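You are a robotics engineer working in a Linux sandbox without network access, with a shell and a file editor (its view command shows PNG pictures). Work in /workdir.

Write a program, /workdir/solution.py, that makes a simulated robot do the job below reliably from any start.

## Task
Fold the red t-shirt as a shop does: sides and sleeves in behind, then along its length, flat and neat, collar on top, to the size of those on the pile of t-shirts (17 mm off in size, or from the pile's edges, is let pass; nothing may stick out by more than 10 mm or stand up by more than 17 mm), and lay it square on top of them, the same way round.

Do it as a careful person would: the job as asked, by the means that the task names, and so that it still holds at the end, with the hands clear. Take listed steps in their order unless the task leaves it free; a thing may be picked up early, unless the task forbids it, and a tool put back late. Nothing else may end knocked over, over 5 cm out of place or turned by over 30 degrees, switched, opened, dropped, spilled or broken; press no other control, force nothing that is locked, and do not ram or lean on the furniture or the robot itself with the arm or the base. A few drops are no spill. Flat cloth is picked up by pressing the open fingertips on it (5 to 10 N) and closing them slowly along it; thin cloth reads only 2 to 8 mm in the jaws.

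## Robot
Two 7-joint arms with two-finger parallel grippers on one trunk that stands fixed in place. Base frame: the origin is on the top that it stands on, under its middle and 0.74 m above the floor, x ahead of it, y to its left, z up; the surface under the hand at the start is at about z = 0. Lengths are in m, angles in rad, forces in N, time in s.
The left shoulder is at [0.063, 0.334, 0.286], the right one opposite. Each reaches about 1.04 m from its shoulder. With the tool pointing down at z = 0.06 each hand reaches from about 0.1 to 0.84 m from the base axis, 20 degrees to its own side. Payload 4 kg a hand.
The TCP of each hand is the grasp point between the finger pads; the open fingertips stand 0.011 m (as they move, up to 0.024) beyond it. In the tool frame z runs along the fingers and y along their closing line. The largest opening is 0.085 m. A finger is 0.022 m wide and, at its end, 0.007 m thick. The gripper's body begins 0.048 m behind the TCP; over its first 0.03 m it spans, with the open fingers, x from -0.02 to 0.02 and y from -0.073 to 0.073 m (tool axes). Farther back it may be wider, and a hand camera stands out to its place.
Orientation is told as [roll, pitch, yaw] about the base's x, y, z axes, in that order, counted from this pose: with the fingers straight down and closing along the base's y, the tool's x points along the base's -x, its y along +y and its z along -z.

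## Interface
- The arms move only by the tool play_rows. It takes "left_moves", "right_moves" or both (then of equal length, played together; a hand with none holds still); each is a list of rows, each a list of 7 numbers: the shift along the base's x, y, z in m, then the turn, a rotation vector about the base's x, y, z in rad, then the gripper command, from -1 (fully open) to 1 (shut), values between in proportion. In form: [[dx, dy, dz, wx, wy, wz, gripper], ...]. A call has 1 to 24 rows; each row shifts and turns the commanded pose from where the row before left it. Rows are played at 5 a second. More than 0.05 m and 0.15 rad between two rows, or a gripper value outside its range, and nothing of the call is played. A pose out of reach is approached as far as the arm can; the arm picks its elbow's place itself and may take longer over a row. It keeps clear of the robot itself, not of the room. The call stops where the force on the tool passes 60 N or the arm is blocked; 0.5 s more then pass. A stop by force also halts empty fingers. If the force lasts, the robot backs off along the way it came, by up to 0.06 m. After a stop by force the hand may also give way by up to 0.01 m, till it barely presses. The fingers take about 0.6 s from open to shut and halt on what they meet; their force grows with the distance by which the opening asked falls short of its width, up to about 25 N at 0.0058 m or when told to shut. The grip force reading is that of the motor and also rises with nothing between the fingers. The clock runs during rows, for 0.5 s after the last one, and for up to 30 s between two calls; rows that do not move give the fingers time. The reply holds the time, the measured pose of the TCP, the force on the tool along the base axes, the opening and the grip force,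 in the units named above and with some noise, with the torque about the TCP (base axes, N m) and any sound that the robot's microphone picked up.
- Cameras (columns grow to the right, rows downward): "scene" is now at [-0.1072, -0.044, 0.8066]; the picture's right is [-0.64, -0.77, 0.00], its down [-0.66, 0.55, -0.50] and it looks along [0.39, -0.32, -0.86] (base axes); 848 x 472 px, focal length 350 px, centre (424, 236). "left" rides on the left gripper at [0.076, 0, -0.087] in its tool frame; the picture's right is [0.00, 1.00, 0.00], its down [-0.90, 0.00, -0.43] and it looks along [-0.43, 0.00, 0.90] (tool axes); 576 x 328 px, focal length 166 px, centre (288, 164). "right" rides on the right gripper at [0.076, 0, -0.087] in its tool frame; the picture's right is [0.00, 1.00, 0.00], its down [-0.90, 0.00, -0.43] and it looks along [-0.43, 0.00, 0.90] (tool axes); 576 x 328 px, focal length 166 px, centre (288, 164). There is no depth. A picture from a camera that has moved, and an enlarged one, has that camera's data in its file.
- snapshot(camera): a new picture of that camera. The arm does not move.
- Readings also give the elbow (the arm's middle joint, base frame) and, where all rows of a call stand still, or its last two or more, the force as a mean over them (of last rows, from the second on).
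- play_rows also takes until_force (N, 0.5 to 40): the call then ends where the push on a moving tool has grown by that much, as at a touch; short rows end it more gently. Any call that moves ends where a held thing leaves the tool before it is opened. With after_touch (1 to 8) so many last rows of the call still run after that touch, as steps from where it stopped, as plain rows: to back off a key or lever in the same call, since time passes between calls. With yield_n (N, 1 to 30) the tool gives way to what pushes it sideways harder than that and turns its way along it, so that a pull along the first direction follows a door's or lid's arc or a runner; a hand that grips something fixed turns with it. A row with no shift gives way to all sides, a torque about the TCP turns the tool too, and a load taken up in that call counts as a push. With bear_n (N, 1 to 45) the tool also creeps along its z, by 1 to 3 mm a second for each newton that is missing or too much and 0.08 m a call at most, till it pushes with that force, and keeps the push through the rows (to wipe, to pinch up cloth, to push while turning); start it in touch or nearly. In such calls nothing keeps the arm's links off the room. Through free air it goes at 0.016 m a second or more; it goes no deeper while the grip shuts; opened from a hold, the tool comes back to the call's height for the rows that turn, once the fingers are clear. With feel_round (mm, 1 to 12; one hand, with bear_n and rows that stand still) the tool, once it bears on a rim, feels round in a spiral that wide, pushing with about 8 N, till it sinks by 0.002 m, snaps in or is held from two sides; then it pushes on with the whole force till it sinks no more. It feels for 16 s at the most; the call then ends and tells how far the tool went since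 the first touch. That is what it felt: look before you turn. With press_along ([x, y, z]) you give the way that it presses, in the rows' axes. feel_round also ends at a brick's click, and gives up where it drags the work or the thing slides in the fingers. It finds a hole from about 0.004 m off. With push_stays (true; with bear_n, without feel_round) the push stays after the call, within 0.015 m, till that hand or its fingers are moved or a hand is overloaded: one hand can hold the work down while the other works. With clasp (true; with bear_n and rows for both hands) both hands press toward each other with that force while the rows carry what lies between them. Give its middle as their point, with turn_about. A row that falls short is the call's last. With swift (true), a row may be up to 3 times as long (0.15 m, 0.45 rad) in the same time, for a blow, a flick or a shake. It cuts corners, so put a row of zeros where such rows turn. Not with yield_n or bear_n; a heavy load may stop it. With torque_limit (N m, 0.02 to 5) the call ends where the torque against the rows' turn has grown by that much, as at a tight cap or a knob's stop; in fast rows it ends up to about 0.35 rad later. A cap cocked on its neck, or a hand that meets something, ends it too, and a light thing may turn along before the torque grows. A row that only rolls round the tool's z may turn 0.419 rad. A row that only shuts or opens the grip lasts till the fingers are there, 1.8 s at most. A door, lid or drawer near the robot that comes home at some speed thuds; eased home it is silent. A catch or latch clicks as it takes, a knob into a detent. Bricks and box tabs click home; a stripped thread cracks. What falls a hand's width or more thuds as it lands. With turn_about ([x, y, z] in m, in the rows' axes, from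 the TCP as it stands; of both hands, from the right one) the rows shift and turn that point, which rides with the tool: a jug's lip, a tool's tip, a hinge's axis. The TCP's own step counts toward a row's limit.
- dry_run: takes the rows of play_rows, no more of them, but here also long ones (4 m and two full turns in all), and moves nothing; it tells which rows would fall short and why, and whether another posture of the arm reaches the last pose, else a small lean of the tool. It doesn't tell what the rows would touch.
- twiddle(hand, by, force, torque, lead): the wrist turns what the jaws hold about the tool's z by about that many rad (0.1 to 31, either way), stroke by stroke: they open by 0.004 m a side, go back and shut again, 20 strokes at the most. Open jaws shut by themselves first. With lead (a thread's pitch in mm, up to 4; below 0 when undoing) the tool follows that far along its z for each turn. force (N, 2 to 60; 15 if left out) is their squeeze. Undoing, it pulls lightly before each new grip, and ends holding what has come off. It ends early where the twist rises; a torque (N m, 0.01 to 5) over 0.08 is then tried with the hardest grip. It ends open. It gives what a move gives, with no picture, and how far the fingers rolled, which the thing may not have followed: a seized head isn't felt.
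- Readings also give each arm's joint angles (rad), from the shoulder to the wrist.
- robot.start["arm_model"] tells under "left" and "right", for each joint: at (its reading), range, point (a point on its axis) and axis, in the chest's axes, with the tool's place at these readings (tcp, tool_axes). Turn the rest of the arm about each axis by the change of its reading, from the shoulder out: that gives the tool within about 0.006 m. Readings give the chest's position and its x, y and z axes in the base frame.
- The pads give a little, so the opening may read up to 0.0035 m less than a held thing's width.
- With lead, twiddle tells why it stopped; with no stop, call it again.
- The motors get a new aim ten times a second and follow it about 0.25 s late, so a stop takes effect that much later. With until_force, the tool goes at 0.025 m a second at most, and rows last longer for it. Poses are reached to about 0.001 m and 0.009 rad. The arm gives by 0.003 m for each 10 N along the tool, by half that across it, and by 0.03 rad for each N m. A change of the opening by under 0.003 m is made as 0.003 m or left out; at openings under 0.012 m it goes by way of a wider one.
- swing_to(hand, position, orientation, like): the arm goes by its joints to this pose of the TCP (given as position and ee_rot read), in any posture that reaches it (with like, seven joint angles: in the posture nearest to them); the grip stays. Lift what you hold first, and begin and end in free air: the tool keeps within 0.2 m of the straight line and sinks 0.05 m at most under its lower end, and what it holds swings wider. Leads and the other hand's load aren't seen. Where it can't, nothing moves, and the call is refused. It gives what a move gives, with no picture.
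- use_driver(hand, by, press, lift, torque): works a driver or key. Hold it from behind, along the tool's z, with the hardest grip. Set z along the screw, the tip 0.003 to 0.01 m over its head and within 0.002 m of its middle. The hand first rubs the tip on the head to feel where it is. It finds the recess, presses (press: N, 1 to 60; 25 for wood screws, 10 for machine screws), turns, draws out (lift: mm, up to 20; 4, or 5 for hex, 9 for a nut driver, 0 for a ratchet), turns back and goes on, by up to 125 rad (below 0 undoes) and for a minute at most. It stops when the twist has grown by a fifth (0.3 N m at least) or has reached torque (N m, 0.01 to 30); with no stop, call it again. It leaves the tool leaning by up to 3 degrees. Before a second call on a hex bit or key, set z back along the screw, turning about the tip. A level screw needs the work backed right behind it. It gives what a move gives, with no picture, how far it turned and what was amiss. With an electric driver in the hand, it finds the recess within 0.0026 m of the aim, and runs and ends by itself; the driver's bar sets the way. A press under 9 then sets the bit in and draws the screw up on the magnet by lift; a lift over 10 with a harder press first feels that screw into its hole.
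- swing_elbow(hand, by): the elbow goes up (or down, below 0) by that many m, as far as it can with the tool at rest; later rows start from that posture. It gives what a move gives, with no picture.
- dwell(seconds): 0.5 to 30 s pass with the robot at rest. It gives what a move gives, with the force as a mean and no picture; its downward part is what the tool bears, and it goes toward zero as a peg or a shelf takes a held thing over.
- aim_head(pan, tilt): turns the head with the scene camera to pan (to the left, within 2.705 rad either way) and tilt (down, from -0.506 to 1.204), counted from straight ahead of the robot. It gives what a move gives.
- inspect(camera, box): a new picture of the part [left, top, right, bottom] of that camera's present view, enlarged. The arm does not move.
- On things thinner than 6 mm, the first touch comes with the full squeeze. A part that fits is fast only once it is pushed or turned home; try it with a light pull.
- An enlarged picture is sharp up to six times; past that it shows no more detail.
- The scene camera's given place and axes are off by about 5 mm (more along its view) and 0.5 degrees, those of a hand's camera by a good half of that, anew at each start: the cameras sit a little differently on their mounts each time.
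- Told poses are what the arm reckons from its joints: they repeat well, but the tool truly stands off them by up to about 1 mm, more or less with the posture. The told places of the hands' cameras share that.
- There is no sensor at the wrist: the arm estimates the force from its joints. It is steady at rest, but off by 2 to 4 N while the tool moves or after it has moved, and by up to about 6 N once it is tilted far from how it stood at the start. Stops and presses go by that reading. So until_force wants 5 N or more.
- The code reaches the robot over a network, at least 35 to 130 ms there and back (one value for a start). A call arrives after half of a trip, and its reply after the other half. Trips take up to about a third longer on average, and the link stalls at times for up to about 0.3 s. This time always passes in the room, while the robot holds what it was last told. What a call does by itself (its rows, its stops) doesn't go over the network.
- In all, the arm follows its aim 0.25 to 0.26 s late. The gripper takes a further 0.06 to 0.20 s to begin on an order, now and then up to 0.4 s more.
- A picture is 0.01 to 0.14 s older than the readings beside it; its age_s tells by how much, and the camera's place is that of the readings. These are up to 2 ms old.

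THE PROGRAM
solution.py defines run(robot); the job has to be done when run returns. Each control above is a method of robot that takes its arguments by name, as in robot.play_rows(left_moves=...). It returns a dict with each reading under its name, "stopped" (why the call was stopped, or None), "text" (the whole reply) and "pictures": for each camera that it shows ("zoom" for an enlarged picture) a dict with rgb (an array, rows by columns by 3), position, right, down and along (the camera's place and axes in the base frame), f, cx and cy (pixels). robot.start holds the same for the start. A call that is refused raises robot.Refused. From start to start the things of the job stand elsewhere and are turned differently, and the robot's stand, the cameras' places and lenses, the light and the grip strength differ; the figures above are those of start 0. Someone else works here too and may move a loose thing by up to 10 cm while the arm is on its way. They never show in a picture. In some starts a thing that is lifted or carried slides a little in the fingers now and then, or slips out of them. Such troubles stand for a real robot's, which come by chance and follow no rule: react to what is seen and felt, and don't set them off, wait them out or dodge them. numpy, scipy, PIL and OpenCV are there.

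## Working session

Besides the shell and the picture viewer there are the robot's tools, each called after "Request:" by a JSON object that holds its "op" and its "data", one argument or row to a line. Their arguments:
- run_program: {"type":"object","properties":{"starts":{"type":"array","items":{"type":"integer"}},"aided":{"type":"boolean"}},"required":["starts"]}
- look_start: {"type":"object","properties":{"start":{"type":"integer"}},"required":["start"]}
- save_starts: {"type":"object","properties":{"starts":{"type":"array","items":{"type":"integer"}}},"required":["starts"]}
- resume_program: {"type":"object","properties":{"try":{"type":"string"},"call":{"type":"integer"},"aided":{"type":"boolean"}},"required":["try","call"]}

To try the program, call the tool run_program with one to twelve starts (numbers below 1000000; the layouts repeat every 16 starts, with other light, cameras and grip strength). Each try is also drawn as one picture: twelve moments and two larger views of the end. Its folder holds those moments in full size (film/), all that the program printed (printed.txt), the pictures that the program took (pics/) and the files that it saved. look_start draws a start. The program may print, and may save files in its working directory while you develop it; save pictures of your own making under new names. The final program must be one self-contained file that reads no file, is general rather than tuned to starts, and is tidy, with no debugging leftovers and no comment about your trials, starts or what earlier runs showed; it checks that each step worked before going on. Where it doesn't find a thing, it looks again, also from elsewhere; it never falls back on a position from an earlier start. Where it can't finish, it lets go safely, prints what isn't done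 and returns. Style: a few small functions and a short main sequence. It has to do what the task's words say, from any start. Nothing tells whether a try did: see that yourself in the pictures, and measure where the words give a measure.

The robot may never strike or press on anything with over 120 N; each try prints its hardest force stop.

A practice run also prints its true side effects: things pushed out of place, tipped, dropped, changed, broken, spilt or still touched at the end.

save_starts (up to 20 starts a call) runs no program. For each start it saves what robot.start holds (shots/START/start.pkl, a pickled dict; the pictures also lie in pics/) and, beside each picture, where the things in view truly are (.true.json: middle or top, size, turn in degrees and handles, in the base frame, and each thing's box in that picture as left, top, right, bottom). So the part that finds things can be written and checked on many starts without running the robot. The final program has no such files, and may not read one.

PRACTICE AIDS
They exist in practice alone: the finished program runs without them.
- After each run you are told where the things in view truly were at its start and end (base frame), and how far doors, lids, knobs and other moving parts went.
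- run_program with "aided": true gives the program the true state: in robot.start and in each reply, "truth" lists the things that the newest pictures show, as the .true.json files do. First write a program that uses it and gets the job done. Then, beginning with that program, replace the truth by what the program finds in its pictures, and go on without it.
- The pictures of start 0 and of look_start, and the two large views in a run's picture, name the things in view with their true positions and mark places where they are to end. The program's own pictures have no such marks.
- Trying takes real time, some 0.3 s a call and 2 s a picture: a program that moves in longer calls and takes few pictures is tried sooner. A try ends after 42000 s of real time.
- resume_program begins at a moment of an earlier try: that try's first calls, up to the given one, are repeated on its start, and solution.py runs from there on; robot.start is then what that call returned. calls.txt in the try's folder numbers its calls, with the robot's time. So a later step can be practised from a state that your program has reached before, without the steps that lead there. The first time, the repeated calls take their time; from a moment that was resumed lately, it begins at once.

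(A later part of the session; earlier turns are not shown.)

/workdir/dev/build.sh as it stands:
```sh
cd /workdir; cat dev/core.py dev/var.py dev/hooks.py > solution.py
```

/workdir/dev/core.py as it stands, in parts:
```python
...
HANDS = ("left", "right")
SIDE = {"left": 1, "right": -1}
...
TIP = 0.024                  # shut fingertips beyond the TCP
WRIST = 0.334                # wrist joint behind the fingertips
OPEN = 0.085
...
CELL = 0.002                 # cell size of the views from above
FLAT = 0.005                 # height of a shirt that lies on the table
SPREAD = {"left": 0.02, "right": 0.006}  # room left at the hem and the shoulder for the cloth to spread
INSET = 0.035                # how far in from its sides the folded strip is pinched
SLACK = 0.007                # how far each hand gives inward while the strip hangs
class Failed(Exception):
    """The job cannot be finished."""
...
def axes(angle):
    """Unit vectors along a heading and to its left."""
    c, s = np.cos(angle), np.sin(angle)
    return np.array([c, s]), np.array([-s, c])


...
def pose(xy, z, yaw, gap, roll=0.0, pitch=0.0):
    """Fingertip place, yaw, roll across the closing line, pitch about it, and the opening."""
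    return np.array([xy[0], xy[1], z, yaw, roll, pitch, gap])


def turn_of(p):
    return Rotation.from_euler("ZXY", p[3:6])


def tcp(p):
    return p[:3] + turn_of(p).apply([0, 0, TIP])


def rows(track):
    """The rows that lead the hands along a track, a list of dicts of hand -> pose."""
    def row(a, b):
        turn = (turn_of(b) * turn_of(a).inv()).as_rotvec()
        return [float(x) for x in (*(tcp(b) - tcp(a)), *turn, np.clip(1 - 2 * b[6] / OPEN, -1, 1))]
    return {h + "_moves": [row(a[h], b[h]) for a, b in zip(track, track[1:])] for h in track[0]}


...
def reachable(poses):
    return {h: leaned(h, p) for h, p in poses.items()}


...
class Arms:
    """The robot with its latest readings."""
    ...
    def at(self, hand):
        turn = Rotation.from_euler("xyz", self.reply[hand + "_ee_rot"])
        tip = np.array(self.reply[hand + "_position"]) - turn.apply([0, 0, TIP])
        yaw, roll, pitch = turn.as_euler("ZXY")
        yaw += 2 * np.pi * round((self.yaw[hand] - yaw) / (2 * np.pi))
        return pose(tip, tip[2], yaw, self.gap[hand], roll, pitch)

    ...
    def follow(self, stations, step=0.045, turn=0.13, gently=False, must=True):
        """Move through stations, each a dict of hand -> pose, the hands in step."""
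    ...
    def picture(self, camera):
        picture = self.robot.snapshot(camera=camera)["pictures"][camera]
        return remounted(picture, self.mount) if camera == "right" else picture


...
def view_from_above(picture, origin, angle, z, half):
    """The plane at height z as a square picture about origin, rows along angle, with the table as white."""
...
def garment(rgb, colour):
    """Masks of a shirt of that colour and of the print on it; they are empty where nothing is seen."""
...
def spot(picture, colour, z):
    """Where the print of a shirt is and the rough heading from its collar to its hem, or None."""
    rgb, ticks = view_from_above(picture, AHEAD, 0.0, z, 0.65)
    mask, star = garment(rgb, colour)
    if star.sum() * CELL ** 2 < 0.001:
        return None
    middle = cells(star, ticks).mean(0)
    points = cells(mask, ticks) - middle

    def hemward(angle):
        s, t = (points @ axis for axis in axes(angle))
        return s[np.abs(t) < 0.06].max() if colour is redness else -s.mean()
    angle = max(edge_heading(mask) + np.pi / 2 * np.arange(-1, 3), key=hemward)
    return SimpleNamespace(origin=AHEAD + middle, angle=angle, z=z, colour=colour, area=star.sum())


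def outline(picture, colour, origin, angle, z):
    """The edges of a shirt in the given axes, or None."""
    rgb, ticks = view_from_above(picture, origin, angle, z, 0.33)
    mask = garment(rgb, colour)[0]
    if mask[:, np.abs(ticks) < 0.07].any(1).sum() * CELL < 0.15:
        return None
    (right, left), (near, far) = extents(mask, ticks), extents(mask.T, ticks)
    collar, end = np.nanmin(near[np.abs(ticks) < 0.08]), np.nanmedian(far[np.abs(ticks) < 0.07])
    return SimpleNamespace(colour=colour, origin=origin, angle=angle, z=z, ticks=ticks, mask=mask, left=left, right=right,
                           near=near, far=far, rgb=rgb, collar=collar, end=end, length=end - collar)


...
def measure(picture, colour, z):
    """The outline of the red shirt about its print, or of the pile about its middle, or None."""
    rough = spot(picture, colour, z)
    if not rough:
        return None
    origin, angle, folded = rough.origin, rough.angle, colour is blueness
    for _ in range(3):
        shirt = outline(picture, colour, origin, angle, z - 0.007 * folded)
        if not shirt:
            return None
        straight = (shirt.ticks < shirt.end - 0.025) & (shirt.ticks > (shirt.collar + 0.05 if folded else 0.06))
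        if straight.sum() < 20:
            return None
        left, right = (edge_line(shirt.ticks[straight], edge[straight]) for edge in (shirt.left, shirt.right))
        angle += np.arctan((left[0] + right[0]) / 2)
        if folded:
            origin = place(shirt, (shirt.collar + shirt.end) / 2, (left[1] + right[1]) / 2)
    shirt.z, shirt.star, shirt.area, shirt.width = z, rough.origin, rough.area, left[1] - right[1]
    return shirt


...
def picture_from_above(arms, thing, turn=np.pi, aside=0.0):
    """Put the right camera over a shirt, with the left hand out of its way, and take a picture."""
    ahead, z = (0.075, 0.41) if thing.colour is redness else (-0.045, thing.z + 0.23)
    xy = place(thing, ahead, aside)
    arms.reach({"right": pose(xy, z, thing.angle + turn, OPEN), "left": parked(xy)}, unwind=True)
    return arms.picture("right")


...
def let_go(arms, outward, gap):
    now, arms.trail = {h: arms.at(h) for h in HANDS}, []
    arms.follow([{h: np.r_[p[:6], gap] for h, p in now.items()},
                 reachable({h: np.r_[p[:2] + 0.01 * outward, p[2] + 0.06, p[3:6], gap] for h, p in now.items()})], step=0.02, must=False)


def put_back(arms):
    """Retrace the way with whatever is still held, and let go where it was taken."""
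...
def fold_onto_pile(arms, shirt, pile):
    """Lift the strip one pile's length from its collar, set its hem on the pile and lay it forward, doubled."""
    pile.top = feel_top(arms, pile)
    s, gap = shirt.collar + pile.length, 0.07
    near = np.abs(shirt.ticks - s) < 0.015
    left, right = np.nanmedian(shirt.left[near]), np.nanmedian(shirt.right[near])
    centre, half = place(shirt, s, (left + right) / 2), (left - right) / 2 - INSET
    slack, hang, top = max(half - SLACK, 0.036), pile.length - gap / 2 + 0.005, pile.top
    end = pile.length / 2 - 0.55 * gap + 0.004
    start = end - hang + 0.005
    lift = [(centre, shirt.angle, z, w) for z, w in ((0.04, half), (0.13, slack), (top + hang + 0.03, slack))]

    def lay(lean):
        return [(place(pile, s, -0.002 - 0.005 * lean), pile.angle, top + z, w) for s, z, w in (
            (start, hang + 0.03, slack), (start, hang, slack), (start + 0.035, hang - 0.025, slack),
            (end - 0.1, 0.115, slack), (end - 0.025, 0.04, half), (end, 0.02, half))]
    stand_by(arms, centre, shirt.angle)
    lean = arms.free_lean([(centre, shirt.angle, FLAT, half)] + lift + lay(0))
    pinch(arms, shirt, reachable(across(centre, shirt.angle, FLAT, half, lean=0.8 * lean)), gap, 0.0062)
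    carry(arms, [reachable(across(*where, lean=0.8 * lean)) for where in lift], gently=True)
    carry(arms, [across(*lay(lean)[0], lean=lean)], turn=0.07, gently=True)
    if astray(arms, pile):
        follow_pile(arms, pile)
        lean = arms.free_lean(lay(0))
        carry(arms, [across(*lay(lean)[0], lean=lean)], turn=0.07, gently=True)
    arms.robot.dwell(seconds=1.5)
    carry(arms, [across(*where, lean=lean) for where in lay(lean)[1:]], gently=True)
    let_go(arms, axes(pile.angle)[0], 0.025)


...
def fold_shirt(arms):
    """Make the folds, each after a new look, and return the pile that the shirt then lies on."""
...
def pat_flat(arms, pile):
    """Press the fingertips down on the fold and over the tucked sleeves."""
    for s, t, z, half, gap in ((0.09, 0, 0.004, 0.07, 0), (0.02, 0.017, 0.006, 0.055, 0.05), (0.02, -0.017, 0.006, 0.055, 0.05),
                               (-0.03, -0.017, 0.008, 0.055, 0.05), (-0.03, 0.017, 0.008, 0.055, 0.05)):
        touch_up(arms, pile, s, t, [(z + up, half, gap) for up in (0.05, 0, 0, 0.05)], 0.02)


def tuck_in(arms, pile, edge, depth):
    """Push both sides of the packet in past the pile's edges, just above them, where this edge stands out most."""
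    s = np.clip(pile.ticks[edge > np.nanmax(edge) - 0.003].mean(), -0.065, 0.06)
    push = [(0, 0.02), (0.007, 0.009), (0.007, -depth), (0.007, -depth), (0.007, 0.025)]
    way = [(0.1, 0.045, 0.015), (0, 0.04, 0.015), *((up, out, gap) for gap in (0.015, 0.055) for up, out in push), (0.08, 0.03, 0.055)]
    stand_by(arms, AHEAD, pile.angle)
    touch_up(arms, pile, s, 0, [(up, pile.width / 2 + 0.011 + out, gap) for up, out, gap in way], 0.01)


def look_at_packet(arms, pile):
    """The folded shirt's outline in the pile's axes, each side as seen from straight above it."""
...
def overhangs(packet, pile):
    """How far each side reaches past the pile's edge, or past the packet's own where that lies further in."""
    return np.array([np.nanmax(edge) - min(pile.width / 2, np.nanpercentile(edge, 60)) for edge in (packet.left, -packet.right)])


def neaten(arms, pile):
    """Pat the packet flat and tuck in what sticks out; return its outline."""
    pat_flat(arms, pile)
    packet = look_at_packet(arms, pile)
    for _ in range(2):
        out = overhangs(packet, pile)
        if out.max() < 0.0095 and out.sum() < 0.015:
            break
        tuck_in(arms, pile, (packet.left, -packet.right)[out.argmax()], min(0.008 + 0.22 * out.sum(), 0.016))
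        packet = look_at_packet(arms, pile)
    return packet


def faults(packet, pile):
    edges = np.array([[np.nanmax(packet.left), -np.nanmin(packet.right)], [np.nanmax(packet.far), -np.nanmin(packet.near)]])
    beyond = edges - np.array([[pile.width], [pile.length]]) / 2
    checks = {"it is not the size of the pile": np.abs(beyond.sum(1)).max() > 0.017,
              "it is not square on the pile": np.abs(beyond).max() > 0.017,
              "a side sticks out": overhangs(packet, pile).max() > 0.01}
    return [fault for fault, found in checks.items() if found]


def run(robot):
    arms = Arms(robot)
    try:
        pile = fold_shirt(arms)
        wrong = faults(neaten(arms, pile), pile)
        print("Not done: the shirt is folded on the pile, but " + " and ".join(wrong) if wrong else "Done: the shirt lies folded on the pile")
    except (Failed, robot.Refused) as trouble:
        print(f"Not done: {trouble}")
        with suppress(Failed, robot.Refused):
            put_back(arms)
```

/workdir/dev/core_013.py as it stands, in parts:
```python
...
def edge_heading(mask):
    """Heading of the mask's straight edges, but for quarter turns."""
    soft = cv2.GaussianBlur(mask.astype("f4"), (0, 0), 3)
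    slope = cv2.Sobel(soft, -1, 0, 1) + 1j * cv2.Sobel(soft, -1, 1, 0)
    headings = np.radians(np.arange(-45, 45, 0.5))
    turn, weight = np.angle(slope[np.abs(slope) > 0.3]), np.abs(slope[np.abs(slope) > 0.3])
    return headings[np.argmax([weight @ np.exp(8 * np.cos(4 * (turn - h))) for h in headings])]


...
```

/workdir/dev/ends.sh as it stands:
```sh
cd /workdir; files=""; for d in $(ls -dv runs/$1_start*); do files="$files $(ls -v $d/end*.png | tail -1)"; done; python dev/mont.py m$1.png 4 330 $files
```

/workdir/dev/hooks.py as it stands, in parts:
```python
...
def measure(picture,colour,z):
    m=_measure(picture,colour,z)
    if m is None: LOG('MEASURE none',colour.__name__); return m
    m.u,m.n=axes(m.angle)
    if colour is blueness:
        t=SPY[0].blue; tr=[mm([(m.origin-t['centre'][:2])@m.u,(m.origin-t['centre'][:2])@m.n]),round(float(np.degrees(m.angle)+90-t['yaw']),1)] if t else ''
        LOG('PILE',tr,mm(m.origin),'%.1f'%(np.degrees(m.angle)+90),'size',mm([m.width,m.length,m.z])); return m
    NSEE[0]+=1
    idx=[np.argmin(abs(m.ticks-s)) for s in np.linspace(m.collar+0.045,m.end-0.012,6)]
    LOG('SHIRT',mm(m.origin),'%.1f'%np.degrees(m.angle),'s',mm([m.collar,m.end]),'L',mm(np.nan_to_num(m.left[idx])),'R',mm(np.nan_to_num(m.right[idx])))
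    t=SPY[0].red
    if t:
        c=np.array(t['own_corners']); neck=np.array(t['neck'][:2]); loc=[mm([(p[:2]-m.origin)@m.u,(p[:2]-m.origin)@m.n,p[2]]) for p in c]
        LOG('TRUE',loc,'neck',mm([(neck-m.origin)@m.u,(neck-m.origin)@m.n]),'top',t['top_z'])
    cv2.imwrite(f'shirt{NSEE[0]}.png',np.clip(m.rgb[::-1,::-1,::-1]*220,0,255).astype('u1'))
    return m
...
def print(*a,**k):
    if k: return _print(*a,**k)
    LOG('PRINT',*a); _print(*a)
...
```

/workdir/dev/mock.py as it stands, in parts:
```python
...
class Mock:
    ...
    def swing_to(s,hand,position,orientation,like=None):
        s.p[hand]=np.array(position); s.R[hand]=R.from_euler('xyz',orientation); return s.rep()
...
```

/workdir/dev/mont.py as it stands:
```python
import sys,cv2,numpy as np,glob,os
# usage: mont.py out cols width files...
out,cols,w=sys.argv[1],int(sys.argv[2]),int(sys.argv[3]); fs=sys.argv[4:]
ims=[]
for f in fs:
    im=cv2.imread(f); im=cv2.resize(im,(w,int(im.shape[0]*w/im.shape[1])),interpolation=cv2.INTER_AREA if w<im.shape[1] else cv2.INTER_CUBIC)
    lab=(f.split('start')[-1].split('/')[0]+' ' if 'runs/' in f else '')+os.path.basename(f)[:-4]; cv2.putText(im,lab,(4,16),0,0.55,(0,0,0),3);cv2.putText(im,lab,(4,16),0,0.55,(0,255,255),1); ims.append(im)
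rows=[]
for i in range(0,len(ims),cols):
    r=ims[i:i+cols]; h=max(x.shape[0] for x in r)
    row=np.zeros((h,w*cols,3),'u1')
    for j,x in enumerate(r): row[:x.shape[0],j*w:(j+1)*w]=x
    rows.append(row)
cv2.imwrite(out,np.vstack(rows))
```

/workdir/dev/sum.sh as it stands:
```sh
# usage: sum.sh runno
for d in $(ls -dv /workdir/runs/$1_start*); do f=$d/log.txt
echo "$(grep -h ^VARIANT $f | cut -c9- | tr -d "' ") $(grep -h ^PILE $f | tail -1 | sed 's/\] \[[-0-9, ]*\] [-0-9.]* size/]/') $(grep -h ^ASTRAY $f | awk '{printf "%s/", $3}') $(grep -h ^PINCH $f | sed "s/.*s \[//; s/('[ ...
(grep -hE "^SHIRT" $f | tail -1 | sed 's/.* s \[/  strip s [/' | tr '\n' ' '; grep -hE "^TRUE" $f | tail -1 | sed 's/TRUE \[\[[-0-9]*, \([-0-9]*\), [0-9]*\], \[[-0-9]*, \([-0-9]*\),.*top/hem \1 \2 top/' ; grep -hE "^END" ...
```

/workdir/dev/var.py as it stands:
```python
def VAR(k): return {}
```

Request:
{"op": "run_program", "data": {
  "starts": [330,331,333,334,335,336,337,338,339,341,348,440],
  "aided": true
}}

```text
start 330: the program ran to its end; ended at 199 s after 99 calls; force stops 0; side effects: none; picture: runs/030_start330/film.png
truly, at the start (base frame, m): red t-shirt middle [0.365, -0.29, 0.002], its own corners (two of the hem, then the upper outer ends) [[0.602, -0.449, 0.002], [0.59, -0.116, 0.002], [0.242, -0.042, 0.003], [0.259, -0.546, 0.003]], the middle of its top edge [0.162, -0.297, 0.002], 100% lying open; folded blue t-shirt middle [0.366, 0.137, 0.031], turned 80.0 degrees; folded green t-shirt middle [0.357, 0.14, 0.01], turned 78.0 degrees
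truly, at the end (base frame, m): red t-shirt middle [0.379, 0.133, 0.053], its own corners (two of the hem, then the upper outer ends) [[0.283, 0.105, 0.047], [0.279, 0.157, 0.047], [0.314, 0.109, 0.05], [0.346, 0.19, 0.058]], the middle of its top edge [0.27, 0.157, 0.045], 27% lying open; label feeder middle [0.389, 0.63, 0.038], turned 90.0 degrees; green tea box middle [0.49, 0.754, 0.022], turned 93.0 degrees; fudge box middle [0.325, 0.754, 0.016], turned 86.0 degrees; folded blue t-shirt middle [0.367, 0.134, 0.031], turned 81.0 degrees
Done: the shirt lies folded on the pile

start 331: the program ran to its end; ended at 191 s after 98 calls; force stops 0; side effects: none; picture: runs/030_start331/film.png
truly, at the start (base frame, m): red t-shirt middle [0.367, -0.323, 0.002], its own corners (two of the hem, then the upper outer ends) [[0.564, -0.529, 0.002], [0.625, -0.202, 0.002], [0.301, -0.054, 0.003], [0.208, -0.549, 0.003]], the middle of its top edge [0.168, -0.285, 0.002], 100% lying open; folded blue t-shirt middle [0.485, 0.136, 0.031], turned 90.0 degrees; folded green t-shirt middle [0.475, 0.134, 0.01], turned 87.0 degrees
truly, at the end (base frame, m): red t-shirt middle [0.498, 0.132, 0.054], its own corners (two of the hem, then the upper outer ends) [[0.407, 0.091, 0.046], [0.425, 0.142, 0.046], [0.467, 0.124, 0.05], [0.449, 0.171, 0.062]], the middle of its top edge [0.387, 0.135, 0.043], 27% lying open; label feeder middle [0.389, 0.63, 0.038], turned 90.0 degrees; folded blue t-shirt middle [0.485, 0.136, 0.031], turned 90.0 degrees; folded green t-shirt middle [0.475, 0.134, 0.01], turned 87.0 degrees
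Done: the shirt lies folded on the pile

start 333: the program ran to its end; ended at 197 s after 99 calls; force stops 0; side effects: none; picture: runs/030_start333/film.png
truly, at the start (base frame, m): red t-shirt middle [0.348, -0.299, 0.002], its own corners (two of the hem, then the upper outer ends) [[0.589, -0.451, 0.002], [0.568, -0.119, 0.002], [0.218, -0.055, 0.003], [0.249, -0.558, 0.003]], the middle of its top edge [0.145, -0.312, 0.002], 100% lying open; folded blue t-shirt middle [0.344, 0.191, 0.031], turned 91.0 degrees; folded green t-shirt middle [0.334, 0.186, 0.01], turned 89.0 degrees
truly, at the end (base frame, m): red t-shirt middle [0.358, 0.189, 0.054], its own corners (two of the hem, then the upper outer ends) [[0.265, 0.177, 0.047], [0.257, 0.207, 0.05], [0.327, 0.161, 0.05], [0.31, 0.22, 0.054]], the middle of its top edge [0.255, 0.176, 0.048], 25% lying open; folded blue t-shirt middle [0.345, 0.191, 0.031], turned 91.0 degrees; folded green t-shirt middle [0.334, 0.186, 0.01], turned 89.0 degrees
Done: the shirt lies folded on the pile

start 334: the program ran to its end; ended at 170 s after 86 calls; force stops 0; side effects: none; picture: runs/030_start334/film.png
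truly, at the start (base frame, m): red t-shirt middle [0.367, -0.315, 0.002], its own corners (two of the hem, then the upper outer ends) [[0.588, -0.495, 0.002], [0.608, -0.162, 0.002], [0.267, -0.056, 0.003], [0.237, -0.56, 0.003]], the middle of its top edge [0.164, -0.303, 0.002], 100% lying open; folded blue t-shirt middle [0.317, 0.189, 0.031], turned 65.0 degrees; folded green t-shirt middle [0.308, 0.185, 0.01], turned 62.0 degrees
truly, at the end (base frame, m): red t-shirt middle [0.331, 0.177, 0.054], its own corners (two of the hem, then the upper outer ends) [[0.26, 0.18, 0.056], [0.247, 0.226, 0.055], [0.282, 0.137, 0.051], [0.314, 0.242, 0.056]], the middle of its top edge [0.231, 0.228, 0.043], 26% lying open; label feeder middle [0.389, 0.63, 0.038], turned 90.0 degrees; green tea box middle [0.49, 0.754, 0.022], turned 93.0 degrees; folded blue t-shirt middle [0.317, 0.189, 0.031], turned 65.0 degrees; folded green t-shirt middle [0.308, 0.185, 0.01], turned 62.0 degrees
Done: the shirt lies folded on the pile

start 335: the program ran to its end; ended at 166 s after 86 calls; force stops 0; side effects: none; picture: runs/030_start335/film.png
truly, at the start (base frame, m): red t-shirt middle [0.362, -0.275, 0.002], its own corners (two of the hem, then the upper outer ends) [[0.566, -0.474, 0.002], [0.616, -0.145, 0.002], [0.286, -0.009, 0.003], [0.211, -0.507, 0.003]], the middle of its top edge [0.161, -0.245, 0.002], 100% lying open; folded blue t-shirt middle [0.332, 0.177, 0.031], turned 76.0 degrees; white wash basket middle [0.07, -0.73, 0.033], turned 90.0 degrees; folded green t-shirt middle [0.323, 0.178, 0.01], turned 74.0 degrees
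truly, at the end (base frame, m): red t-shirt middle [0.348, 0.173, 0.054], its own corners (two of the hem, then the upper outer ends) [[0.266, 0.179, 0.045], [0.27, 0.185, 0.056], [0.307, 0.166, 0.051], [0.32, 0.221, 0.056]], the middle of its top edge [0.237, 0.199, 0.043], 26% lying open; label feeder middle [0.389, 0.63, 0.038], turned 90.0 degrees; green tea box middle [0.49, 0.754, 0.022], turned 93.0 degrees; folded blue t-shirt middle [0.332, 0.177, 0.031], turned 76.0 degrees; folded green t-shirt middle [0.323, 0.178, 0.01], turned 74.0 degrees
Done: the shirt lies folded on the pile

start 336: the program ran to its end; ended at 179 s after 98 calls; force stops 0; side effects: none; picture: runs/030_start336/film.png
truly, at the start (base frame, m): red t-shirt middle [0.347, -0.293, 0.002], its own corners (two of the hem, then the upper outer ends) [[0.567, -0.474, 0.002], [0.589, -0.142, 0.002], [0.249, -0.033, 0.003], [0.216, -0.537, 0.003]], the middle of its top edge [0.144, -0.279, 0.002], 100% lying open; folded blue t-shirt middle [0.461, 0.163, 0.031], turned 63.0 degrees; folded green t-shirt middle [0.452, 0.159, 0.01], turned 60.0 degrees
truly, at the end (base frame, m): red t-shirt middle [0.464, 0.159, 0.054], its own corners (two of the hem, then the upper outer ends) [[0.381, 0.181, 0.057], [0.38, 0.213, 0.046], [0.412, 0.139, 0.06], [0.438, 0.227, 0.06]], the middle of its top edge [0.373, 0.211, 0.047], 26% lying open; label feeder middle [0.389, 0.63, 0.038], turned 90.0 degrees; green tea box middle [0.49, 0.754, 0.022], turned 93.0 degrees; folded blue t-shirt middle [0.461, 0.163, 0.031], turned 63.0 degrees; folded green t-shirt middle [0.452, 0.159, 0.01], turned 60.0 degrees
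Done: the shirt lies folded on the pile

start 337: the program ran to its end; ended at 217 s after 111 calls; force stops 0; side effects: none; picture: runs/030_start337/film.png
truly, at the start (base frame, m): red t-shirt middle [0.339, -0.294, 0.002], its own corners (two of the hem, then the upper outer ends) [[0.578, -0.449, 0.002], [0.562, -0.117, 0.002], [0.212, -0.048, 0.003], [0.237, -0.552, 0.002]], the middle of its top edge [0.136, -0.304, 0.002], 100% lying open; folded blue t-shirt middle [0.414, 0.156, 0.031], turned 83.0 degrees; folded green t-shirt middle [0.404, 0.16, 0.01], turned 80.0 degrees
truly, at the end (base frame, m): red t-shirt middle [0.427, 0.152, 0.055], its own corners (two of the hem, then the upper outer ends) [[0.349, 0.119, 0.046], [0.356, 0.163, 0.056], [0.381, 0.13, 0.05], [0.38, 0.206, 0.054]], the middle of its top edge [0.31, 0.168, 0.043], 26% lying open; label feeder middle [0.389, 0.63, 0.038], turned 90.0 degrees; folded blue t-shirt middle [0.414, 0.156, 0.031], turned 83.0 degrees; folded green t-shirt middle [0.404, 0.16, 0.01], turned 80.0 degrees
Not done: the shirt is folded on the pile, but it is not the size of the pile

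start 338: the program ran to its end; ended at 165 s after 85 calls; force stops 0; side effects: none; picture: runs/030_start338/film.png
truly, at the start (base frame, m): red t-shirt middle [0.345, -0.289, 0.002], its own corners (two of the hem, then the upper outer ends) [[0.59, -0.435, 0.002], [0.562, -0.103, 0.002], [0.21, -0.047, 0.003], [0.252, -0.549, 0.003]], the middle of its top edge [0.143, -0.305, 0.002], 100% lying open; folded blue t-shirt middle [0.335, 0.178, 0.031], turned 119.0 degrees; folded green t-shirt middle [0.329, 0.174, 0.01], turned 117.0 degrees
truly, at the end (base frame, m): red t-shirt middle [0.348, 0.185, 0.055], its own corners (two of the hem, then the upper outer ends) [[0.283, 0.14, 0.045], [0.272, 0.146, 0.05], [0.319, 0.154, 0.053], [0.294, 0.199, 0.059]], the middle of its top edge [0.25, 0.13, 0.043], 25% lying open; label feeder middle [0.389, 0.63, 0.038], turned 90.0 degrees; green tea box middle [0.49, 0.754, 0.022], turned 93.0 degrees; lavender soap middle [0.407, 0.754, 0.013], turned 87.0 degrees; fudge box middle [0.325, 0.754, 0.016], turned 86.0 degrees; folded blue t-shirt middle [0.335, 0.178, 0.031], turned 119.0 degrees; folded green t-shirt middle [0.329, 0.174, 0.01], turned 117.0 degrees
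Done: the shirt lies folded on the pile

start 339: the program ran to its end; ended at 162 s after 85 calls; force stops 0; side effects: none; picture: runs/030_start339/film.png
truly, at the start (base frame, m): red t-shirt middle [0.351, -0.307, 0.002], its own corners (two of the hem, then the upper outer ends) [[0.569, -0.49, 0.002], [0.594, -0.158, 0.002], [0.256, -0.046, 0.003], [0.217, -0.549, 0.003]], the middle of its top edge [0.149, -0.291, 0.002], 100% lying open; folded blue t-shirt middle [0.486, 0.166, 0.031], turned 99.0 degrees; folded green t-shirt middle [0.475, 0.155, 0.01], turned 96.0 degrees; white wash basket middle [0.07, -0.73, 0.033], turned 90.0 degrees
truly, at the end (base frame, m): red t-shirt middle [0.499, 0.167, 0.053], its own corners (two of the hem, then the upper outer ends) [[0.422, 0.115, 0.048], [0.397, 0.176, 0.048], [0.466, 0.119, 0.05], [0.454, 0.221, 0.06]], the middle of its top edge [0.387, 0.152, 0.043], 27% lying open; label feeder middle [0.389, 0.63, 0.038], turned 90.0 degrees; folded blue t-shirt middle [0.486, 0.166, 0.031], turned 99.0 degrees; folded green t-shirt middle [0.475, 0.155, 0.01], turned 96.0 degrees
Done: the shirt lies folded on the pile

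start 341: the program ran to its end; ended at 155 s after 85 calls; force stops 0; side effects: none; picture: runs/030_start341/film.png
truly, at the start (base frame, m): red t-shirt middle [0.404, -0.284, 0.002], its own corners (two of the hem, then the upper outer ends) [[0.606, -0.485, 0.002], [0.659, -0.156, 0.002], [0.331, -0.017, 0.003], [0.251, -0.515, 0.003]], the middle of its top edge [0.204, -0.252, 0.002], 100% lying open; folded blue t-shirt middle [0.491, 0.138, 0.031], turned 109.0 degrees; folded green t-shirt middle [0.482, 0.128, 0.01], turned 107.0 degrees; white wash basket middle [0.12, -0.73, 0.033], turned 90.0 degrees
truly, at the end (base frame, m): red t-shirt middle [0.502, 0.141, 0.054], its own corners (two of the hem, then the upper outer ends) [[0.432, 0.097, 0.047], [0.408, 0.137, 0.045], [0.472, 0.134, 0.047], [0.448, 0.165, 0.055]], the middle of its top edge [0.396, 0.103, 0.043], 27% lying open; label feeder middle [0.439, 0.63, 0.038], turned 90.0 degrees; green tea box middle [0.54, 0.754, 0.022], turned 93.0 degrees; folded blue t-shirt middle [0.491, 0.138, 0.031], turned 109.0 degrees; lavender soap middle [0.457, 0.754, 0.013], turned 87.0 degrees; fudge box middle [0.375, 0.754, 0.016], turned 86.0 degrees; folded green t-shirt middle [0.482, 0.128, 0.01], turned 107.0 degrees
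Done: the shirt lies folded on the pile

start 348: the program ran to its end; ended at 194 s after 120 calls; force stops 0; side effects: none; picture: runs/030_start348/film.png
truly, at the start (base frame, m): red t-shirt middle [0.35, -0.293, 0.002], its own corners (two of the hem, then the upper outer ends) [[0.592, -0.444, 0.002], [0.57, -0.112, 0.002], [0.219, -0.049, 0.003], [0.252, -0.553, 0.003]], the middle of its top edge [0.147, -0.307, 0.002], 100% lying open; folded blue t-shirt middle [0.31, 0.196, 0.031], turned 115.0 degrees; folded green t-shirt middle [0.303, 0.19, 0.01], turned 113.0 degrees; white wash basket middle [0.07, -0.73, 0.033], turned 90.0 degrees
truly, at the end (base frame, m): red t-shirt middle [0.32, 0.2, 0.054], its own corners (two of the hem, then the upper outer ends) [[0.248, 0.149, 0.047], [0.238, 0.18, 0.046], [0.297, 0.128, 0.051], [0.257, 0.223, 0.067]], the middle of its top edge [0.219, 0.152, 0.043], 27% lying open; label feeder middle [0.389, 0.63, 0.038], turned 90.0 degrees; green tea box middle [0.49, 0.754, 0.022], turned 93.0 degrees; folded blue t-shirt middle [0.31, 0.196, 0.031], turned 115.0 degrees; folded green t-shirt middle [0.302, 0.19, 0.01], turned 113.0 degrees
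Done: the shirt lies folded on the pile

start 440: the program ran to its end; ended at 182 s after 193 calls; force stops 0; side effects: none; picture: runs/030_start440/film.png
truly, at the start (base frame, m): red t-shirt middle [0.355, -0.166, 0.002], its own corners (two of the hem, then the upper outer ends) [[0.64, -0.149, 0.002], [0.429, 0.109, 0.002], [0.107, -0.043, 0.003], [0.426, -0.433, 0.003]], the middle of its top edge [0.198, -0.294, 0.002], 100% lying open; folded blue t-shirt middle [0.179, 0.203, 0.031], turned 140.0 degrees; white wash basket middle [0.495, -0.679, 0.033], turned 135.0 degrees; folded green t-shirt middle [0.176, 0.189, 0.01], turned 138.0 degrees
truly, at the end (base frame, m): red t-shirt middle [0.187, 0.215, 0.054], its own corners (two of the hem, then the upper outer ends) [[0.143, 0.142, 0.047], [0.107, 0.161, 0.046], [0.168, 0.191, 0.051], [0.14, 0.188, 0.058]], the middle of its top edge [0.113, 0.129, 0.043], 28% lying open
Done: the shirt lies folded on the pile
```

```bash
cd /workdir && bash dev/sum.sh 030 | grep -v "PRINT Done" | sed 's/PILE.*0\/0\/0\/0\///' | tr '\n' '~' | sed 's/~ *1 NOTE TOP/ felt/g' | tr '~' '\n' | cut -c1-190; bash dev/ends.sh 030 2>&1 | tail -1
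```

```text
33010{}  3.6,3.6|3.6,3.6|7.5,8.1|
  strip s [-161,281] L [91,87,85,85,83,83] R [-89,-87,-87,-87,-87,-85] hem -25 10 top 0.023
  1 box [-113,119,-97,107] W 204 L [93,107,103,97,91,85] R [-81,-95,-95,-95,-87,-87] over [17,7] hem [-79,-43],[-90,11] neck [-100,9] top 0.07 pile [-1,-1]
  2 box [-111,121,-99,95] W 194 L [85,93,93,95,89,85] R [-85,-99,-89,-95,-91,-89] over [5,9] hem [-78,-46],[-90,5] neck [-99,4] top 0.073 pile [0,-4] felt 38.5
33111{}  3.5,4.8|3.5,3.5|7.0,8.0|
  strip s [-159,281] L [91,87,87,85,85,83] R [-87,-85,-83,-83,-83,-85] hem -20 15 top 0.023
  1 box [-113,121,-101,95] W 196 L [93,93,91,87,87,87] R [-101,-101,-97,-95,-91,-85] over [6,11] hem [-80,-49],[-62,6] neck [-102,-3] top 0.075 pile [-2,0]
  2 box [-111,119,-95,89] W 184 L [85,87,87,87,87,87] R [-93,-95,-93,-93,-91,-85] over [2,5] hem [-80,-45],[-62,6] neck [-100,-1] top 0.076 pile [-2,0] felt 36.9
33313{}  3.4,4.2|4.6,4.2|8.4,8.0|
  strip s [-163,281] L [87,87,87,87,87,85] R [-85,-81,-81,-81,-81,-75] hem -5 14 top 0.024
  1 box [-103,119,-103,89] W 192 L [81,85,89,85,83,81] R [-91,-103,-101,-93,-85,-85] over [4,14] hem [-82,-12],[-88,21] neck [-91,-13] top 0.071 pile [0,1]
  2 box [-105,119,-95,87] W 182 L [79,83,83,85,81,81] R [-87,-93,-91,-91,-85,-85] over [4,6] hem [-81,-11],[-88,20] neck [-91,-11] top 0.072 pile [0,1] felt 37.4
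33414{}  3.6,3.9|3.9,4.4|7.5,9.1|
  strip s [-161,279] L [85,83,81,81,81,79] R [-89,-87,-85,-85,-87,-89] hem -24 4 top 0.023
  1 box [-109,123,-95,83] W 178 L [81,83,83,81,81,81] R [-91,-95,-93,-89,-85,-85] over [2,4] hem [-49,-31],[-80,5] neck [-95,0] top 0.073 pile [-1,0] felt 38.0
33515{}  3.9,3.9|4.4,4.4|8.5,8.0|
  strip s [-163,279] L [83,83,81,81,81,79] R [-91,-87,-85,-85,-85,-85] hem -20 5 top 0.023
  1 box [-113,119,-91,87] W 178 L [85,85,83,85,85,85] R [-89,-91,-89,-87,-85,-83] over [2,4] hem [-66,-14],[-64,-7] neck [-99,-1] top 0.075 pile [-2,-1] felt 37.8
3360{}  5.3,5.9|4.8,5.3|7.9,7.9|
  strip s [-163,279] L [89,85,85,83,83,77] R [-89,-85,-83,-85,-83,-81] hem -8 15 top 0.024
  1 box [-111,111,-101,99] W 200 L [97,99,93,89,83,81] R [-97,-101,-93,-89,-85,-85] over [9,11] hem [-78,-20],[-93,10] neck [-100,4] top 0.072 pile [1,1]
  2 box [-115,111,-93,89] W 182 L [83,89,89,87,83,79] R [-91,-93,-91,-89,-85,-85] over [2,4] hem [-79,-18],[-94,10] neck [-100,5] top 0.076 pile [1,1] felt 38.0
3371{}  4.1,4.3|3.2,4.1|7.6,8.4|
  strip s [-159,279] L [87,83,81,83,81,81] R [-85,-81,-79,-79,-79,-79] hem -7 12 top 0.027
  1 box [-115,121,-105,97] W 202 L [95,93,89,83,79,75] R [-91,-91,-101,-93,-83,-81] over [10,16] hem [-61,-46],[-59,-1] neck [-106,-1] top 0.073 pile [-1,-1]
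  2 box [-115,121,-91,95] W 186 L [93,85,83,83,79,75] R [-89,-85,-85,-85,-83,-81] over [12,6] hem [-61,-45],[-60,0] neck [-106,-1] top 0.079 pile [-1,-1]
  3 box [-115,121,-87,89] W 176 L [89,89,83,83,79,75] R [-87,-85,-85,-87,-83,-83] over [6,2] hem [-61,-45],[-59,0] neck [-106,-1] top 0.079 pile [-1,-1] felt 37.6
      1 PRINT Not done: the shirt is folded on the pile,but it is not the size of the pile
3382{}  5.1,4.7|3.9,4.7|8.2,8.2|
  strip s [-161,281] L [85,81,81,83,83,79] R [-87,-83,-81,-81,-79,-75] hem -19 1 top 0.024
  1 box [-111,119,-91,87] W 178 L [83,87,81,79,81,81] R [-89,-89,-85,-83,-81,-83] over [6,6] hem [-68,-8],[-74,2] neck [-101,0] top 0.074 pile [-4,-2] felt 38.5
3393{}  4.0,4.3|4.3,4.3|8.4,7.7|
  strip s [-161,279] L [93,89,87,87,87,85] R [-89,-85,-83,-85,-85,-83] hem -19 19 top 0.023
  1 box [-113,117,-99,95] W 194 L [91,95,93,91,87,87] R [-89,-99,-99,-95,-91,-87] over [4,8] hem [-74,-40],[-89,24] neck [-102,2] top 0.071 pile [-2,0] felt 38.7
3415{}  4.0,4.4|4.0,4.8|9.2,8.8|
  strip s [-161,281] L [83,83,81,81,83,83] R [-91,-87,-85,-87,-87,-89] hem -22 20 top 0.023
  1 box [-115,113,-97,91] W 188 L [85,87,91,87,83,83] R [-95,-97,-93,-91,-87,-85] over [4,6] hem [-71,-19],[-80,27] neck [-103,-1] top 0.075 pile [-2,0] felt 38.4
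34812{}  4.0,4.4|5.6,5.2|8.4,8.4|
  strip s [-161,279] L [85,81,81,83,83,83] R [-89,-87,-87,-89,-89,-87] hem -24 15 top 0.024
  1 box [-113,117,-99,99] W 198 L [97,97,91,87,85,83] R [-97,-97,-95,-89,-87,-83] over [10,8] hem [-75,-15],[-72,19] neck [-102,2] top 0.072 pile [0,1]
  2 box [-113,117,-95,89] W 184 L [87,87,87,87,85,83] R [-95,-95,-95,-89,-87,-83] over [2,4] hem [-76,-14],[-71,18] neck [-101,1] top 0.074 pile [0,1] felt 37.7
4408{}  3.9,3.9|4.4,4.8|8.7,8.5|
  strip s [-161,281] L [85,85,83,81,79,79] R [-91,-91,-91,-93,-93,-89] hem -29 8 top 0.027
  1 box [-113,121,-95,97] W 192 L [93,95,97,93,93,91] R [-95,-95,-91,-85,-85,-85] over [6,6] hem [-72,-12],[-80,28] neck [-101,3] top 0.077 pile [-2,-1]
      1      ! left hand out of reach,approached as far as the arm can: row 17 (row 17: joint 7 at its end (1 is at the shoulder); short by 0.017 m and 0.07 rad) felt 38.2
```

View /workdir/m030.png

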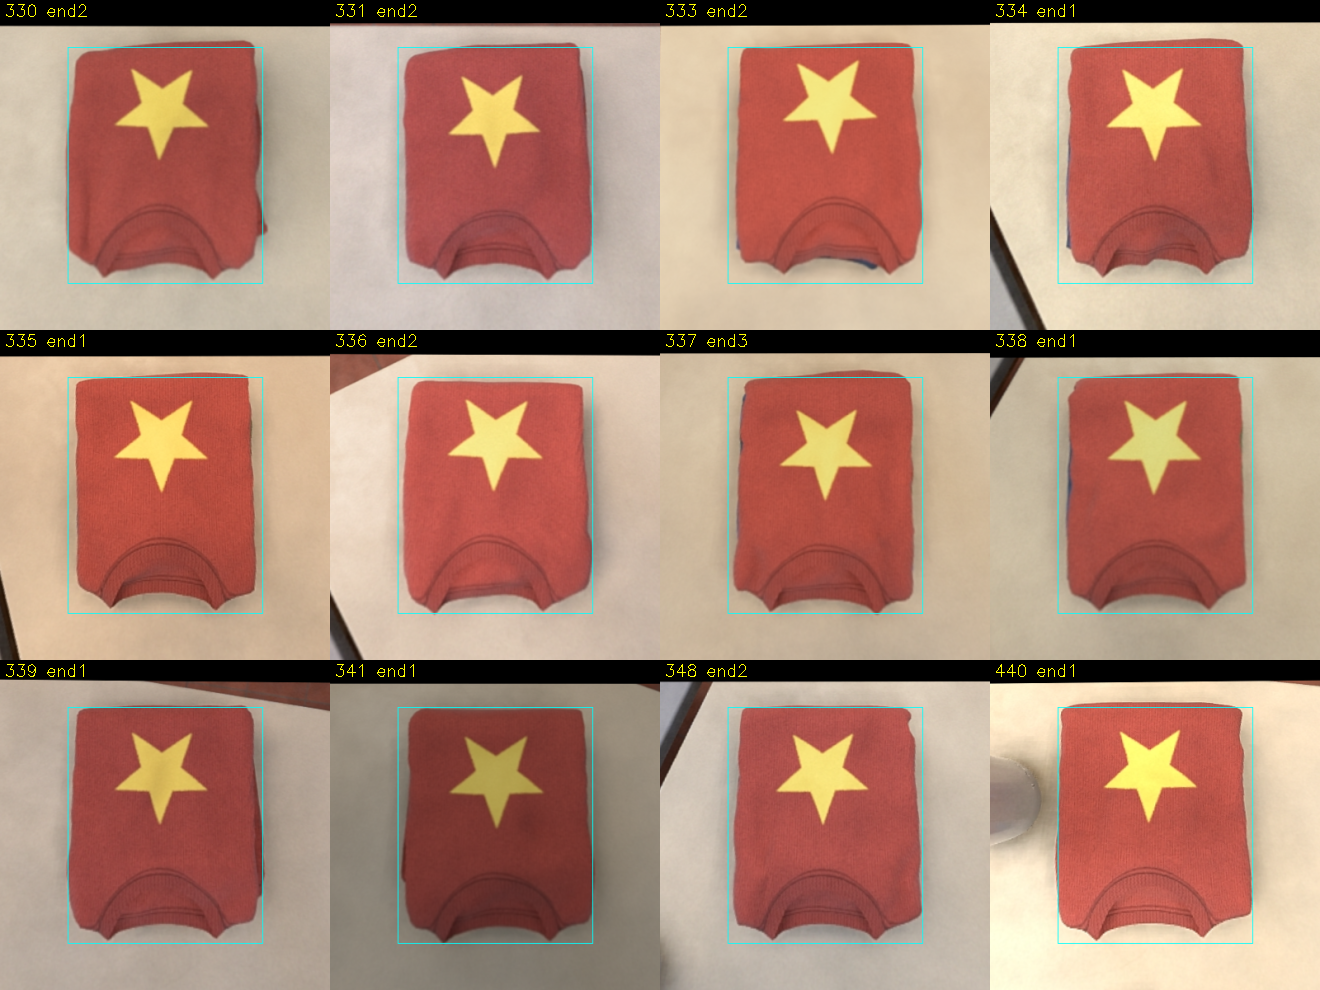

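```bash
cd /workdir && cp dev/core.py dev/core_030.py && python - <<'EOF'
s=open('dev/core.py').read()
def rep(a,b):
    global s
    assert s.count(a)==1,a
    s=s.replace(a,b)
rep('"right": 0.006}','"right": 0.005}')
rep('-0.002 - 0.005 * lean','-0.008 * lean')
rep('0.55 * gap + 0.004','0.55 * gap + 0.002')
rep('''    mask = garment(rgb, colour)[0]
    if mask[:,''','''    mask, star = garment(rgb, colour)
    if mask[:,''')
rep('near=near, far=far, rgb=rgb, collar=collar, end=end, length=end - collar)','near=near, far=far, collar=collar, end=end, length=end - collar, area=star.sum())')
rep('shirt.z, shirt.star, shirt.area, shirt.width = z, rough.origin, rough.area, left[1] - right[1]','shirt.z, shirt.star, shirt.width = z, rough.origin, left[1] - right[1]')
rep('''FLAT = 0.005                 # height of a shirt that lies on the table
''','''FLAT = 0.005                 # height of a shirt that lies on the table
RIM = 0.004                  # how far the pile reaches past the outline of its top
''')
a=s.index('def neaten(')
s=s[:a]+'''def neaten(arms, pile):
    """Pat the packet flat and tuck in what sticks out; return its outline."""
    pat_flat(arms, pile)
    packet = look_at_packet(arms, pile)
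    for _ in range(2):
        out = overhangs(packet, pile)
        if out.max() < 0.0095 and out.sum() < 0.016:
            break
        tuck_in(arms, pile, (packet.left, -packet.right)[out.argmax()], min(0.006 + 0.22 * out.sum(), 0.015))
        packet = look_at_packet(arms, pile)
    return packet


def check(packet, pile):
    """Hold the packet against the measures that the job gives, and tell its size."""
    edges = np.array([[np.nanmax(packet.left), -np.nanmin(packet.right)], [np.nanmax(packet.far), -np.nanmin(packet.near)]])
    beyond = edges - np.array([[pile.width], [pile.length]]) / 2 - RIM
    faults = {"its front does not lie flat on top": packet.area < 0.8 * pile.area,
              "it is not the size of the pile": np.abs(beyond.sum(1)).max() > 0.017,
              "it is not square on the pile": np.abs(beyond).max() > 0.017,
              "a side sticks out": overhangs(packet, pile).max() > 0.0105}
    state = "the shirt lies on the pile, folded to {:.0f} x {:.0f} mm".format(*1000 * edges.sum(1))
    if any(faults.values()):
        raise Failed(f"{state}, but " + " and ".join(fault for fault, found in faults.items() if found))
    return state


def run(robot):
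    arms = Arms(robot)
    try:
        pile = fold_shirt(arms)
        packet = neaten(arms, pile)
        print(f"Done: {check(packet, pile)}")
    except (Failed, robot.Refused) as trouble:
        print(f"Not done: {trouble}")
        with suppress(Failed, robot.Refused):
            put_back(arms)
'''
rep('overhangs(packet, pile).max() > 0.0105','overhangs(packet, pile).max().round(3) > 0.01')
open('dev/core.py','w').write(s)
h=open('dev/hooks.py').read()
h=h.replace("np.clip(m.rgb[::-1,::-1,::-1]*220,0,255)","np.clip(view_from_above(picture,m.origin,m.angle,z,.33)[0][::-1,::-1,::-1]*220,0,255)")
open('dev/hooks.py','w').write(h)
EOF
awk 'length>125{print FILENAME": "FNR": "length": "$0}' dev/core.py | cut -c1-220
```

```text
dev/core.py: 87: 131:     return {h: pose(centre + SIDE[h] * half * axes(angle)[1], z, angle + FACING[h], gap, 0, SIDE[h] * lean - apart) for h in HANDS}
dev/core.py: 126: 144:             count = max(max(np.linalg.norm(goal[h][:3] - now[h][:3]) / step, np.linalg.norm(goal[h][3:6] - now[h][3:6]) / turn, 1) for h in now)
dev/core.py: 127: 136:             track += [{h: now[h] + share * (goal[h] - now[h]) for h in now} for share in np.linspace(0, 1, int(np.ceil(count)) + 1)[1:]]
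dev/core.py: 151: 150:                     self.reply = self.robot.swing_to(hand=hand, position=tcp(p).tolist(), orientation=turn_of(p).as_euler("xyz").tolist(), like=usual)
dev/core.py: 255: 128:     return max(np.radians(np.arange(-45, 45, 0.5)), key=lambda a: np.abs(slope) @ np.exp(8 * np.cos(4 * (np.angle(slope) - a))))
dev/core.py: 340: 128:     """The right camera's error on its hand and the height of the pile, from sightings of both prints; None if they disagree."""
dev/core.py: 406: 131:     now = max(filter(None, sightings), key=lambda found: found.area, default=None) or spot(arms.picture("scene"), blueness, pile.z)
dev/core.py: 423: 142:         arms.follow([{h: pose(spots[h], low + 0.011 * abs(np.sin(spots[h][5])), spots[h][3], gap, 0, spots[h][5]) for h in hands}], step=0.03)
dev/core.py: 445: 137:                  reachable({h: np.r_[p[:2] + 0.01 * outward, p[2] + 0.06, p[3:6], gap] for h, p in now.items()})], step=0.02, must=False)
dev/core.py: 476: 129:     paths = [[pose(p[:2] + t * n, z + 0.011 * abs(np.sin(p[5])), p[3], 0, 0, p[5]) for t, z in way(h)] for h, p in spots.items()]
dev/core.py: 487: 136:     way = [(-0.3 * back, 0.08), (-back, flap + 0.025), (-back, flap + 0.005), (flap - back - 0.025, 0.03), (flap - back + 0.035, 0.012)]
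dev/core.py: 570: 132:         stations = [across(centre, pile.angle, pile.top + up + 0.011 * abs(np.sin(lean)), half, gap, lean) for up, half, gap in way]
dev/core.py: 580: 128:     for s, t, z, half, gap in ((0.09, 0, 0.004, 0.07, 0), (0.02, 0.017, 0.006, 0.055, 0.05), (0.02, -0.017, 0.006, 0.055, 0.05),
dev/core.py: 589: 135:     way = [(0.1, 0.045, 0.015), (0, 0.04, 0.015), *((up, out, gap) for gap in (0.015, 0.055) for up, out in push), (0.08, 0.03, 0.055)]
dev/core.py: 597: 135:     views = [outline(picture_from_above(arms, pile, aside=t), redness, pile.origin, pile.angle, pile.z + 0.015) for t in (0.07, -0.07)]
dev/core.py: 606: 129:     return np.array([np.nanmax(edge) - min(pile.width / 2, np.nanpercentile(edge, 60)) for edge in (packet.left, -packet.right)])
```

```bash
cd /workdir && python - <<'EOF'
s=open('dev/core.py').read()
def rep(a,b):
    global s
    assert s.count(a)==1,a
    s=s.replace(a,b)
rep('''WRIST = 0.334 ''','''FINGER = 0.011               # half the width of a finger
WRIST = 0.334 ''')
rep('''def rows(track):''','''def dip(pitch):
    """How far a pitched fingertip's corner lies below its middle."""
    return FINGER * abs(np.sin(pitch))


def rows(track):''')
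rep('''    return {h: pose(centre + SIDE[h] * half * axes(angle)[1], z,''','''    aside = half * axes(angle)[1]
    return {h: pose(centre + SIDE[h] * aside, z,''')
rep('''            count = max(max(np.linalg.norm(goal[h][:3] - now[h][:3]) / step, np.linalg.norm(goal[h][3:6] - now[h][3:6]) / turn, 1) for h in now)
            track += [{h: now[h] + share * (goal[h] - now[h]) for h in now} for share in np.linspace(0, 1, int(np.ceil(count)) + 1)[1:]]
''','''            way = {h: goal[h] - now[h] for h in now}
            needed = max(max(np.linalg.norm(d[:3]) / step, np.linalg.norm(d[3:6]) / turn, 1) for d in way.values())
            count = int(np.ceil(needed))
            track += [{h: now[h] + way[h] * (i + 1) / count for h in now} for i in range(count)]
''')
rep('''self.robot.swing_to(hand=hand, position=tcp(p).tolist(), orientation=turn_of(p).as_euler("xyz").tolist(), like=usual)''','''self.robot.swing_to(hand=hand, position=tcp(p).tolist(), like=usual,
                                                     orientation=turn_of(p).as_euler("xyz").tolist())''')
rep('''    return max(np.radians(np.arange(-45, 45, 0.5)), key''','''    headings = np.radians(np.arange(-45, 45, 0.5))
    return max(headings, key''')
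rep("The right camera's error on its hand and the height of the pile, from sightings of both prints; None if they disagree.","The right camera's error on its hand and the pile's height, from sightings of both prints; None if they disagree.")
rep('''    now = max(filter(None, sightings), key=lambda found: found.area, default=None) or spot(arms.picture("scene"), blueness, pile.z)
''','''    now = max(filter(None, sightings), key=lambda found: found.area, default=None)
    now = now or spot(arms.picture("scene"), blueness, pile.z)
''')
rep('''        arms.follow([{h: pose(spots[h], low + 0.011 * abs(np.sin(spots[h][5])), spots[h][3], gap, 0, spots[h][5]) for h in hands}], step=0.03)
''','''        arms.follow([{h: pose(p, low + dip(p[5]), p[3], gap, 0, p[5]) for h, p in spots.items() if h in hands}], step=0.03)
''')
rep('''    now, arms.trail = {h: arms.at(h) for h in HANDS}, []
    arms.follow([{h: np.r_[p[:6], gap] for h, p in now.items()},
                 reachable({h: np.r_[p[:2] + 0.01 * outward, p[2] + 0.06, p[3:6], gap] for h, p in now.items()})], step=0.02, must=False)
''','''    arms.trail = []
    opened = {h: np.r_[arms.at(h)[:6], gap] for h in HANDS}
    clear = reachable({h: np.r_[p[:2] + 0.01 * outward, p[2] + 0.06, p[3:]] for h, p in opened.items()})
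    arms.follow([opened, clear], step=0.02, must=False)
''')
rep('z + 0.011 * abs(np.sin(p[5]))','z + dip(p[5])')
rep('''(-back, flap + 0.005), (flap - back - 0.025''','''(-back, flap + 0.005),
           (flap - back - 0.025''')
rep('0.011 * abs(np.sin(lean))','dip(lean)')
rep('''    for s, t, z, half, gap in ((0.09, 0, 0.004, 0.07, 0), (0.02, 0.017, 0.006, 0.055, 0.05), (0.02, -0.017, 0.006, 0.055, 0.05),
                               (-0.03, -0.017, 0.008, 0.055, 0.05), (-0.03, 0.017, 0.008, 0.055, 0.05)):
''','''    pats = [(0.09, 0, 0.004, 0.07, 0), (0.02, 0.017, 0.006, 0.055, 0.05), (0.02, -0.017, 0.006, 0.055, 0.05),
            (-0.03, -0.017, 0.008, 0.055, 0.05), (-0.03, 0.017, 0.008, 0.055, 0.05)]
    for s, t, z, half, gap in pats:
''')
rep('''    way = [(0.1, 0.045, 0.015), (0, 0.04, 0.015), *((up, out, gap) for gap in (0.015, 0.055) for up, out in push), (0.08, 0.03, 0.055)]
''','''    pushes = [(up, out, gap) for gap in (0.015, 0.055) for up, out in push]
    way = [(0.1, 0.045, 0.015), (0, 0.04, 0.015), *pushes, (0.08, 0.03, 0.055)]
''')
rep('pile.width / 2 + 0.011 + out','pile.width / 2 + FINGER + out')
rep('''    views = [outline(picture_from_above(arms, pile, aside=t), redness, pile.origin, pile.angle, pile.z + 0.015) for t in (0.07, -0.07)]
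''','''    pictures = [picture_from_above(arms, pile, aside=t) for t in (0.07, -0.07)]
    views = [outline(picture, redness, pile.origin, pile.angle, pile.z + 0.015) for picture in pictures]
''')
rep('''    return np.array([np.nanmax(edge) - min(pile.width / 2, np.nanpercentile(edge, 60)) for edge in (packet.left, -packet.right)])
''','''    sides = packet.left, -packet.right
    return np.nanmax(sides, axis=1) - np.minimum(pile.width / 2, np.nanpercentile(sides, 60, axis=1))
''')
rep('''        if out.max() < 0.0095 and out.sum() < 0.016:
            break
''','''        neat, past_tucking = out.max() < 0.0095 and out.sum() < 0.016, out.max() > 0.04
        if neat or past_tucking:
            break
''')
open('dev/core.py','w').write(s)
EOF
awk 'length>125{print FNR": "length}' dev/core.py; python -m pyflakes dev/core.py 2>&1 | head; bash dev/build.sh && python dev/mock.py 5 8 2>&1 | tail -6; cp dev/core.py solution.py; cp dev/core.py dev/core_031.py; wc -l solution.py
```

```text
python3.13: No module named pyflakes
Not done: the shirt lies on the pile, folded to 200 x 240 mm, but a side sticks out
5 done t=174
Not done: the shirt lies on the pile, folded to 206 x 242 mm, but a side sticks out
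8 done t=179
664 solution.py
```

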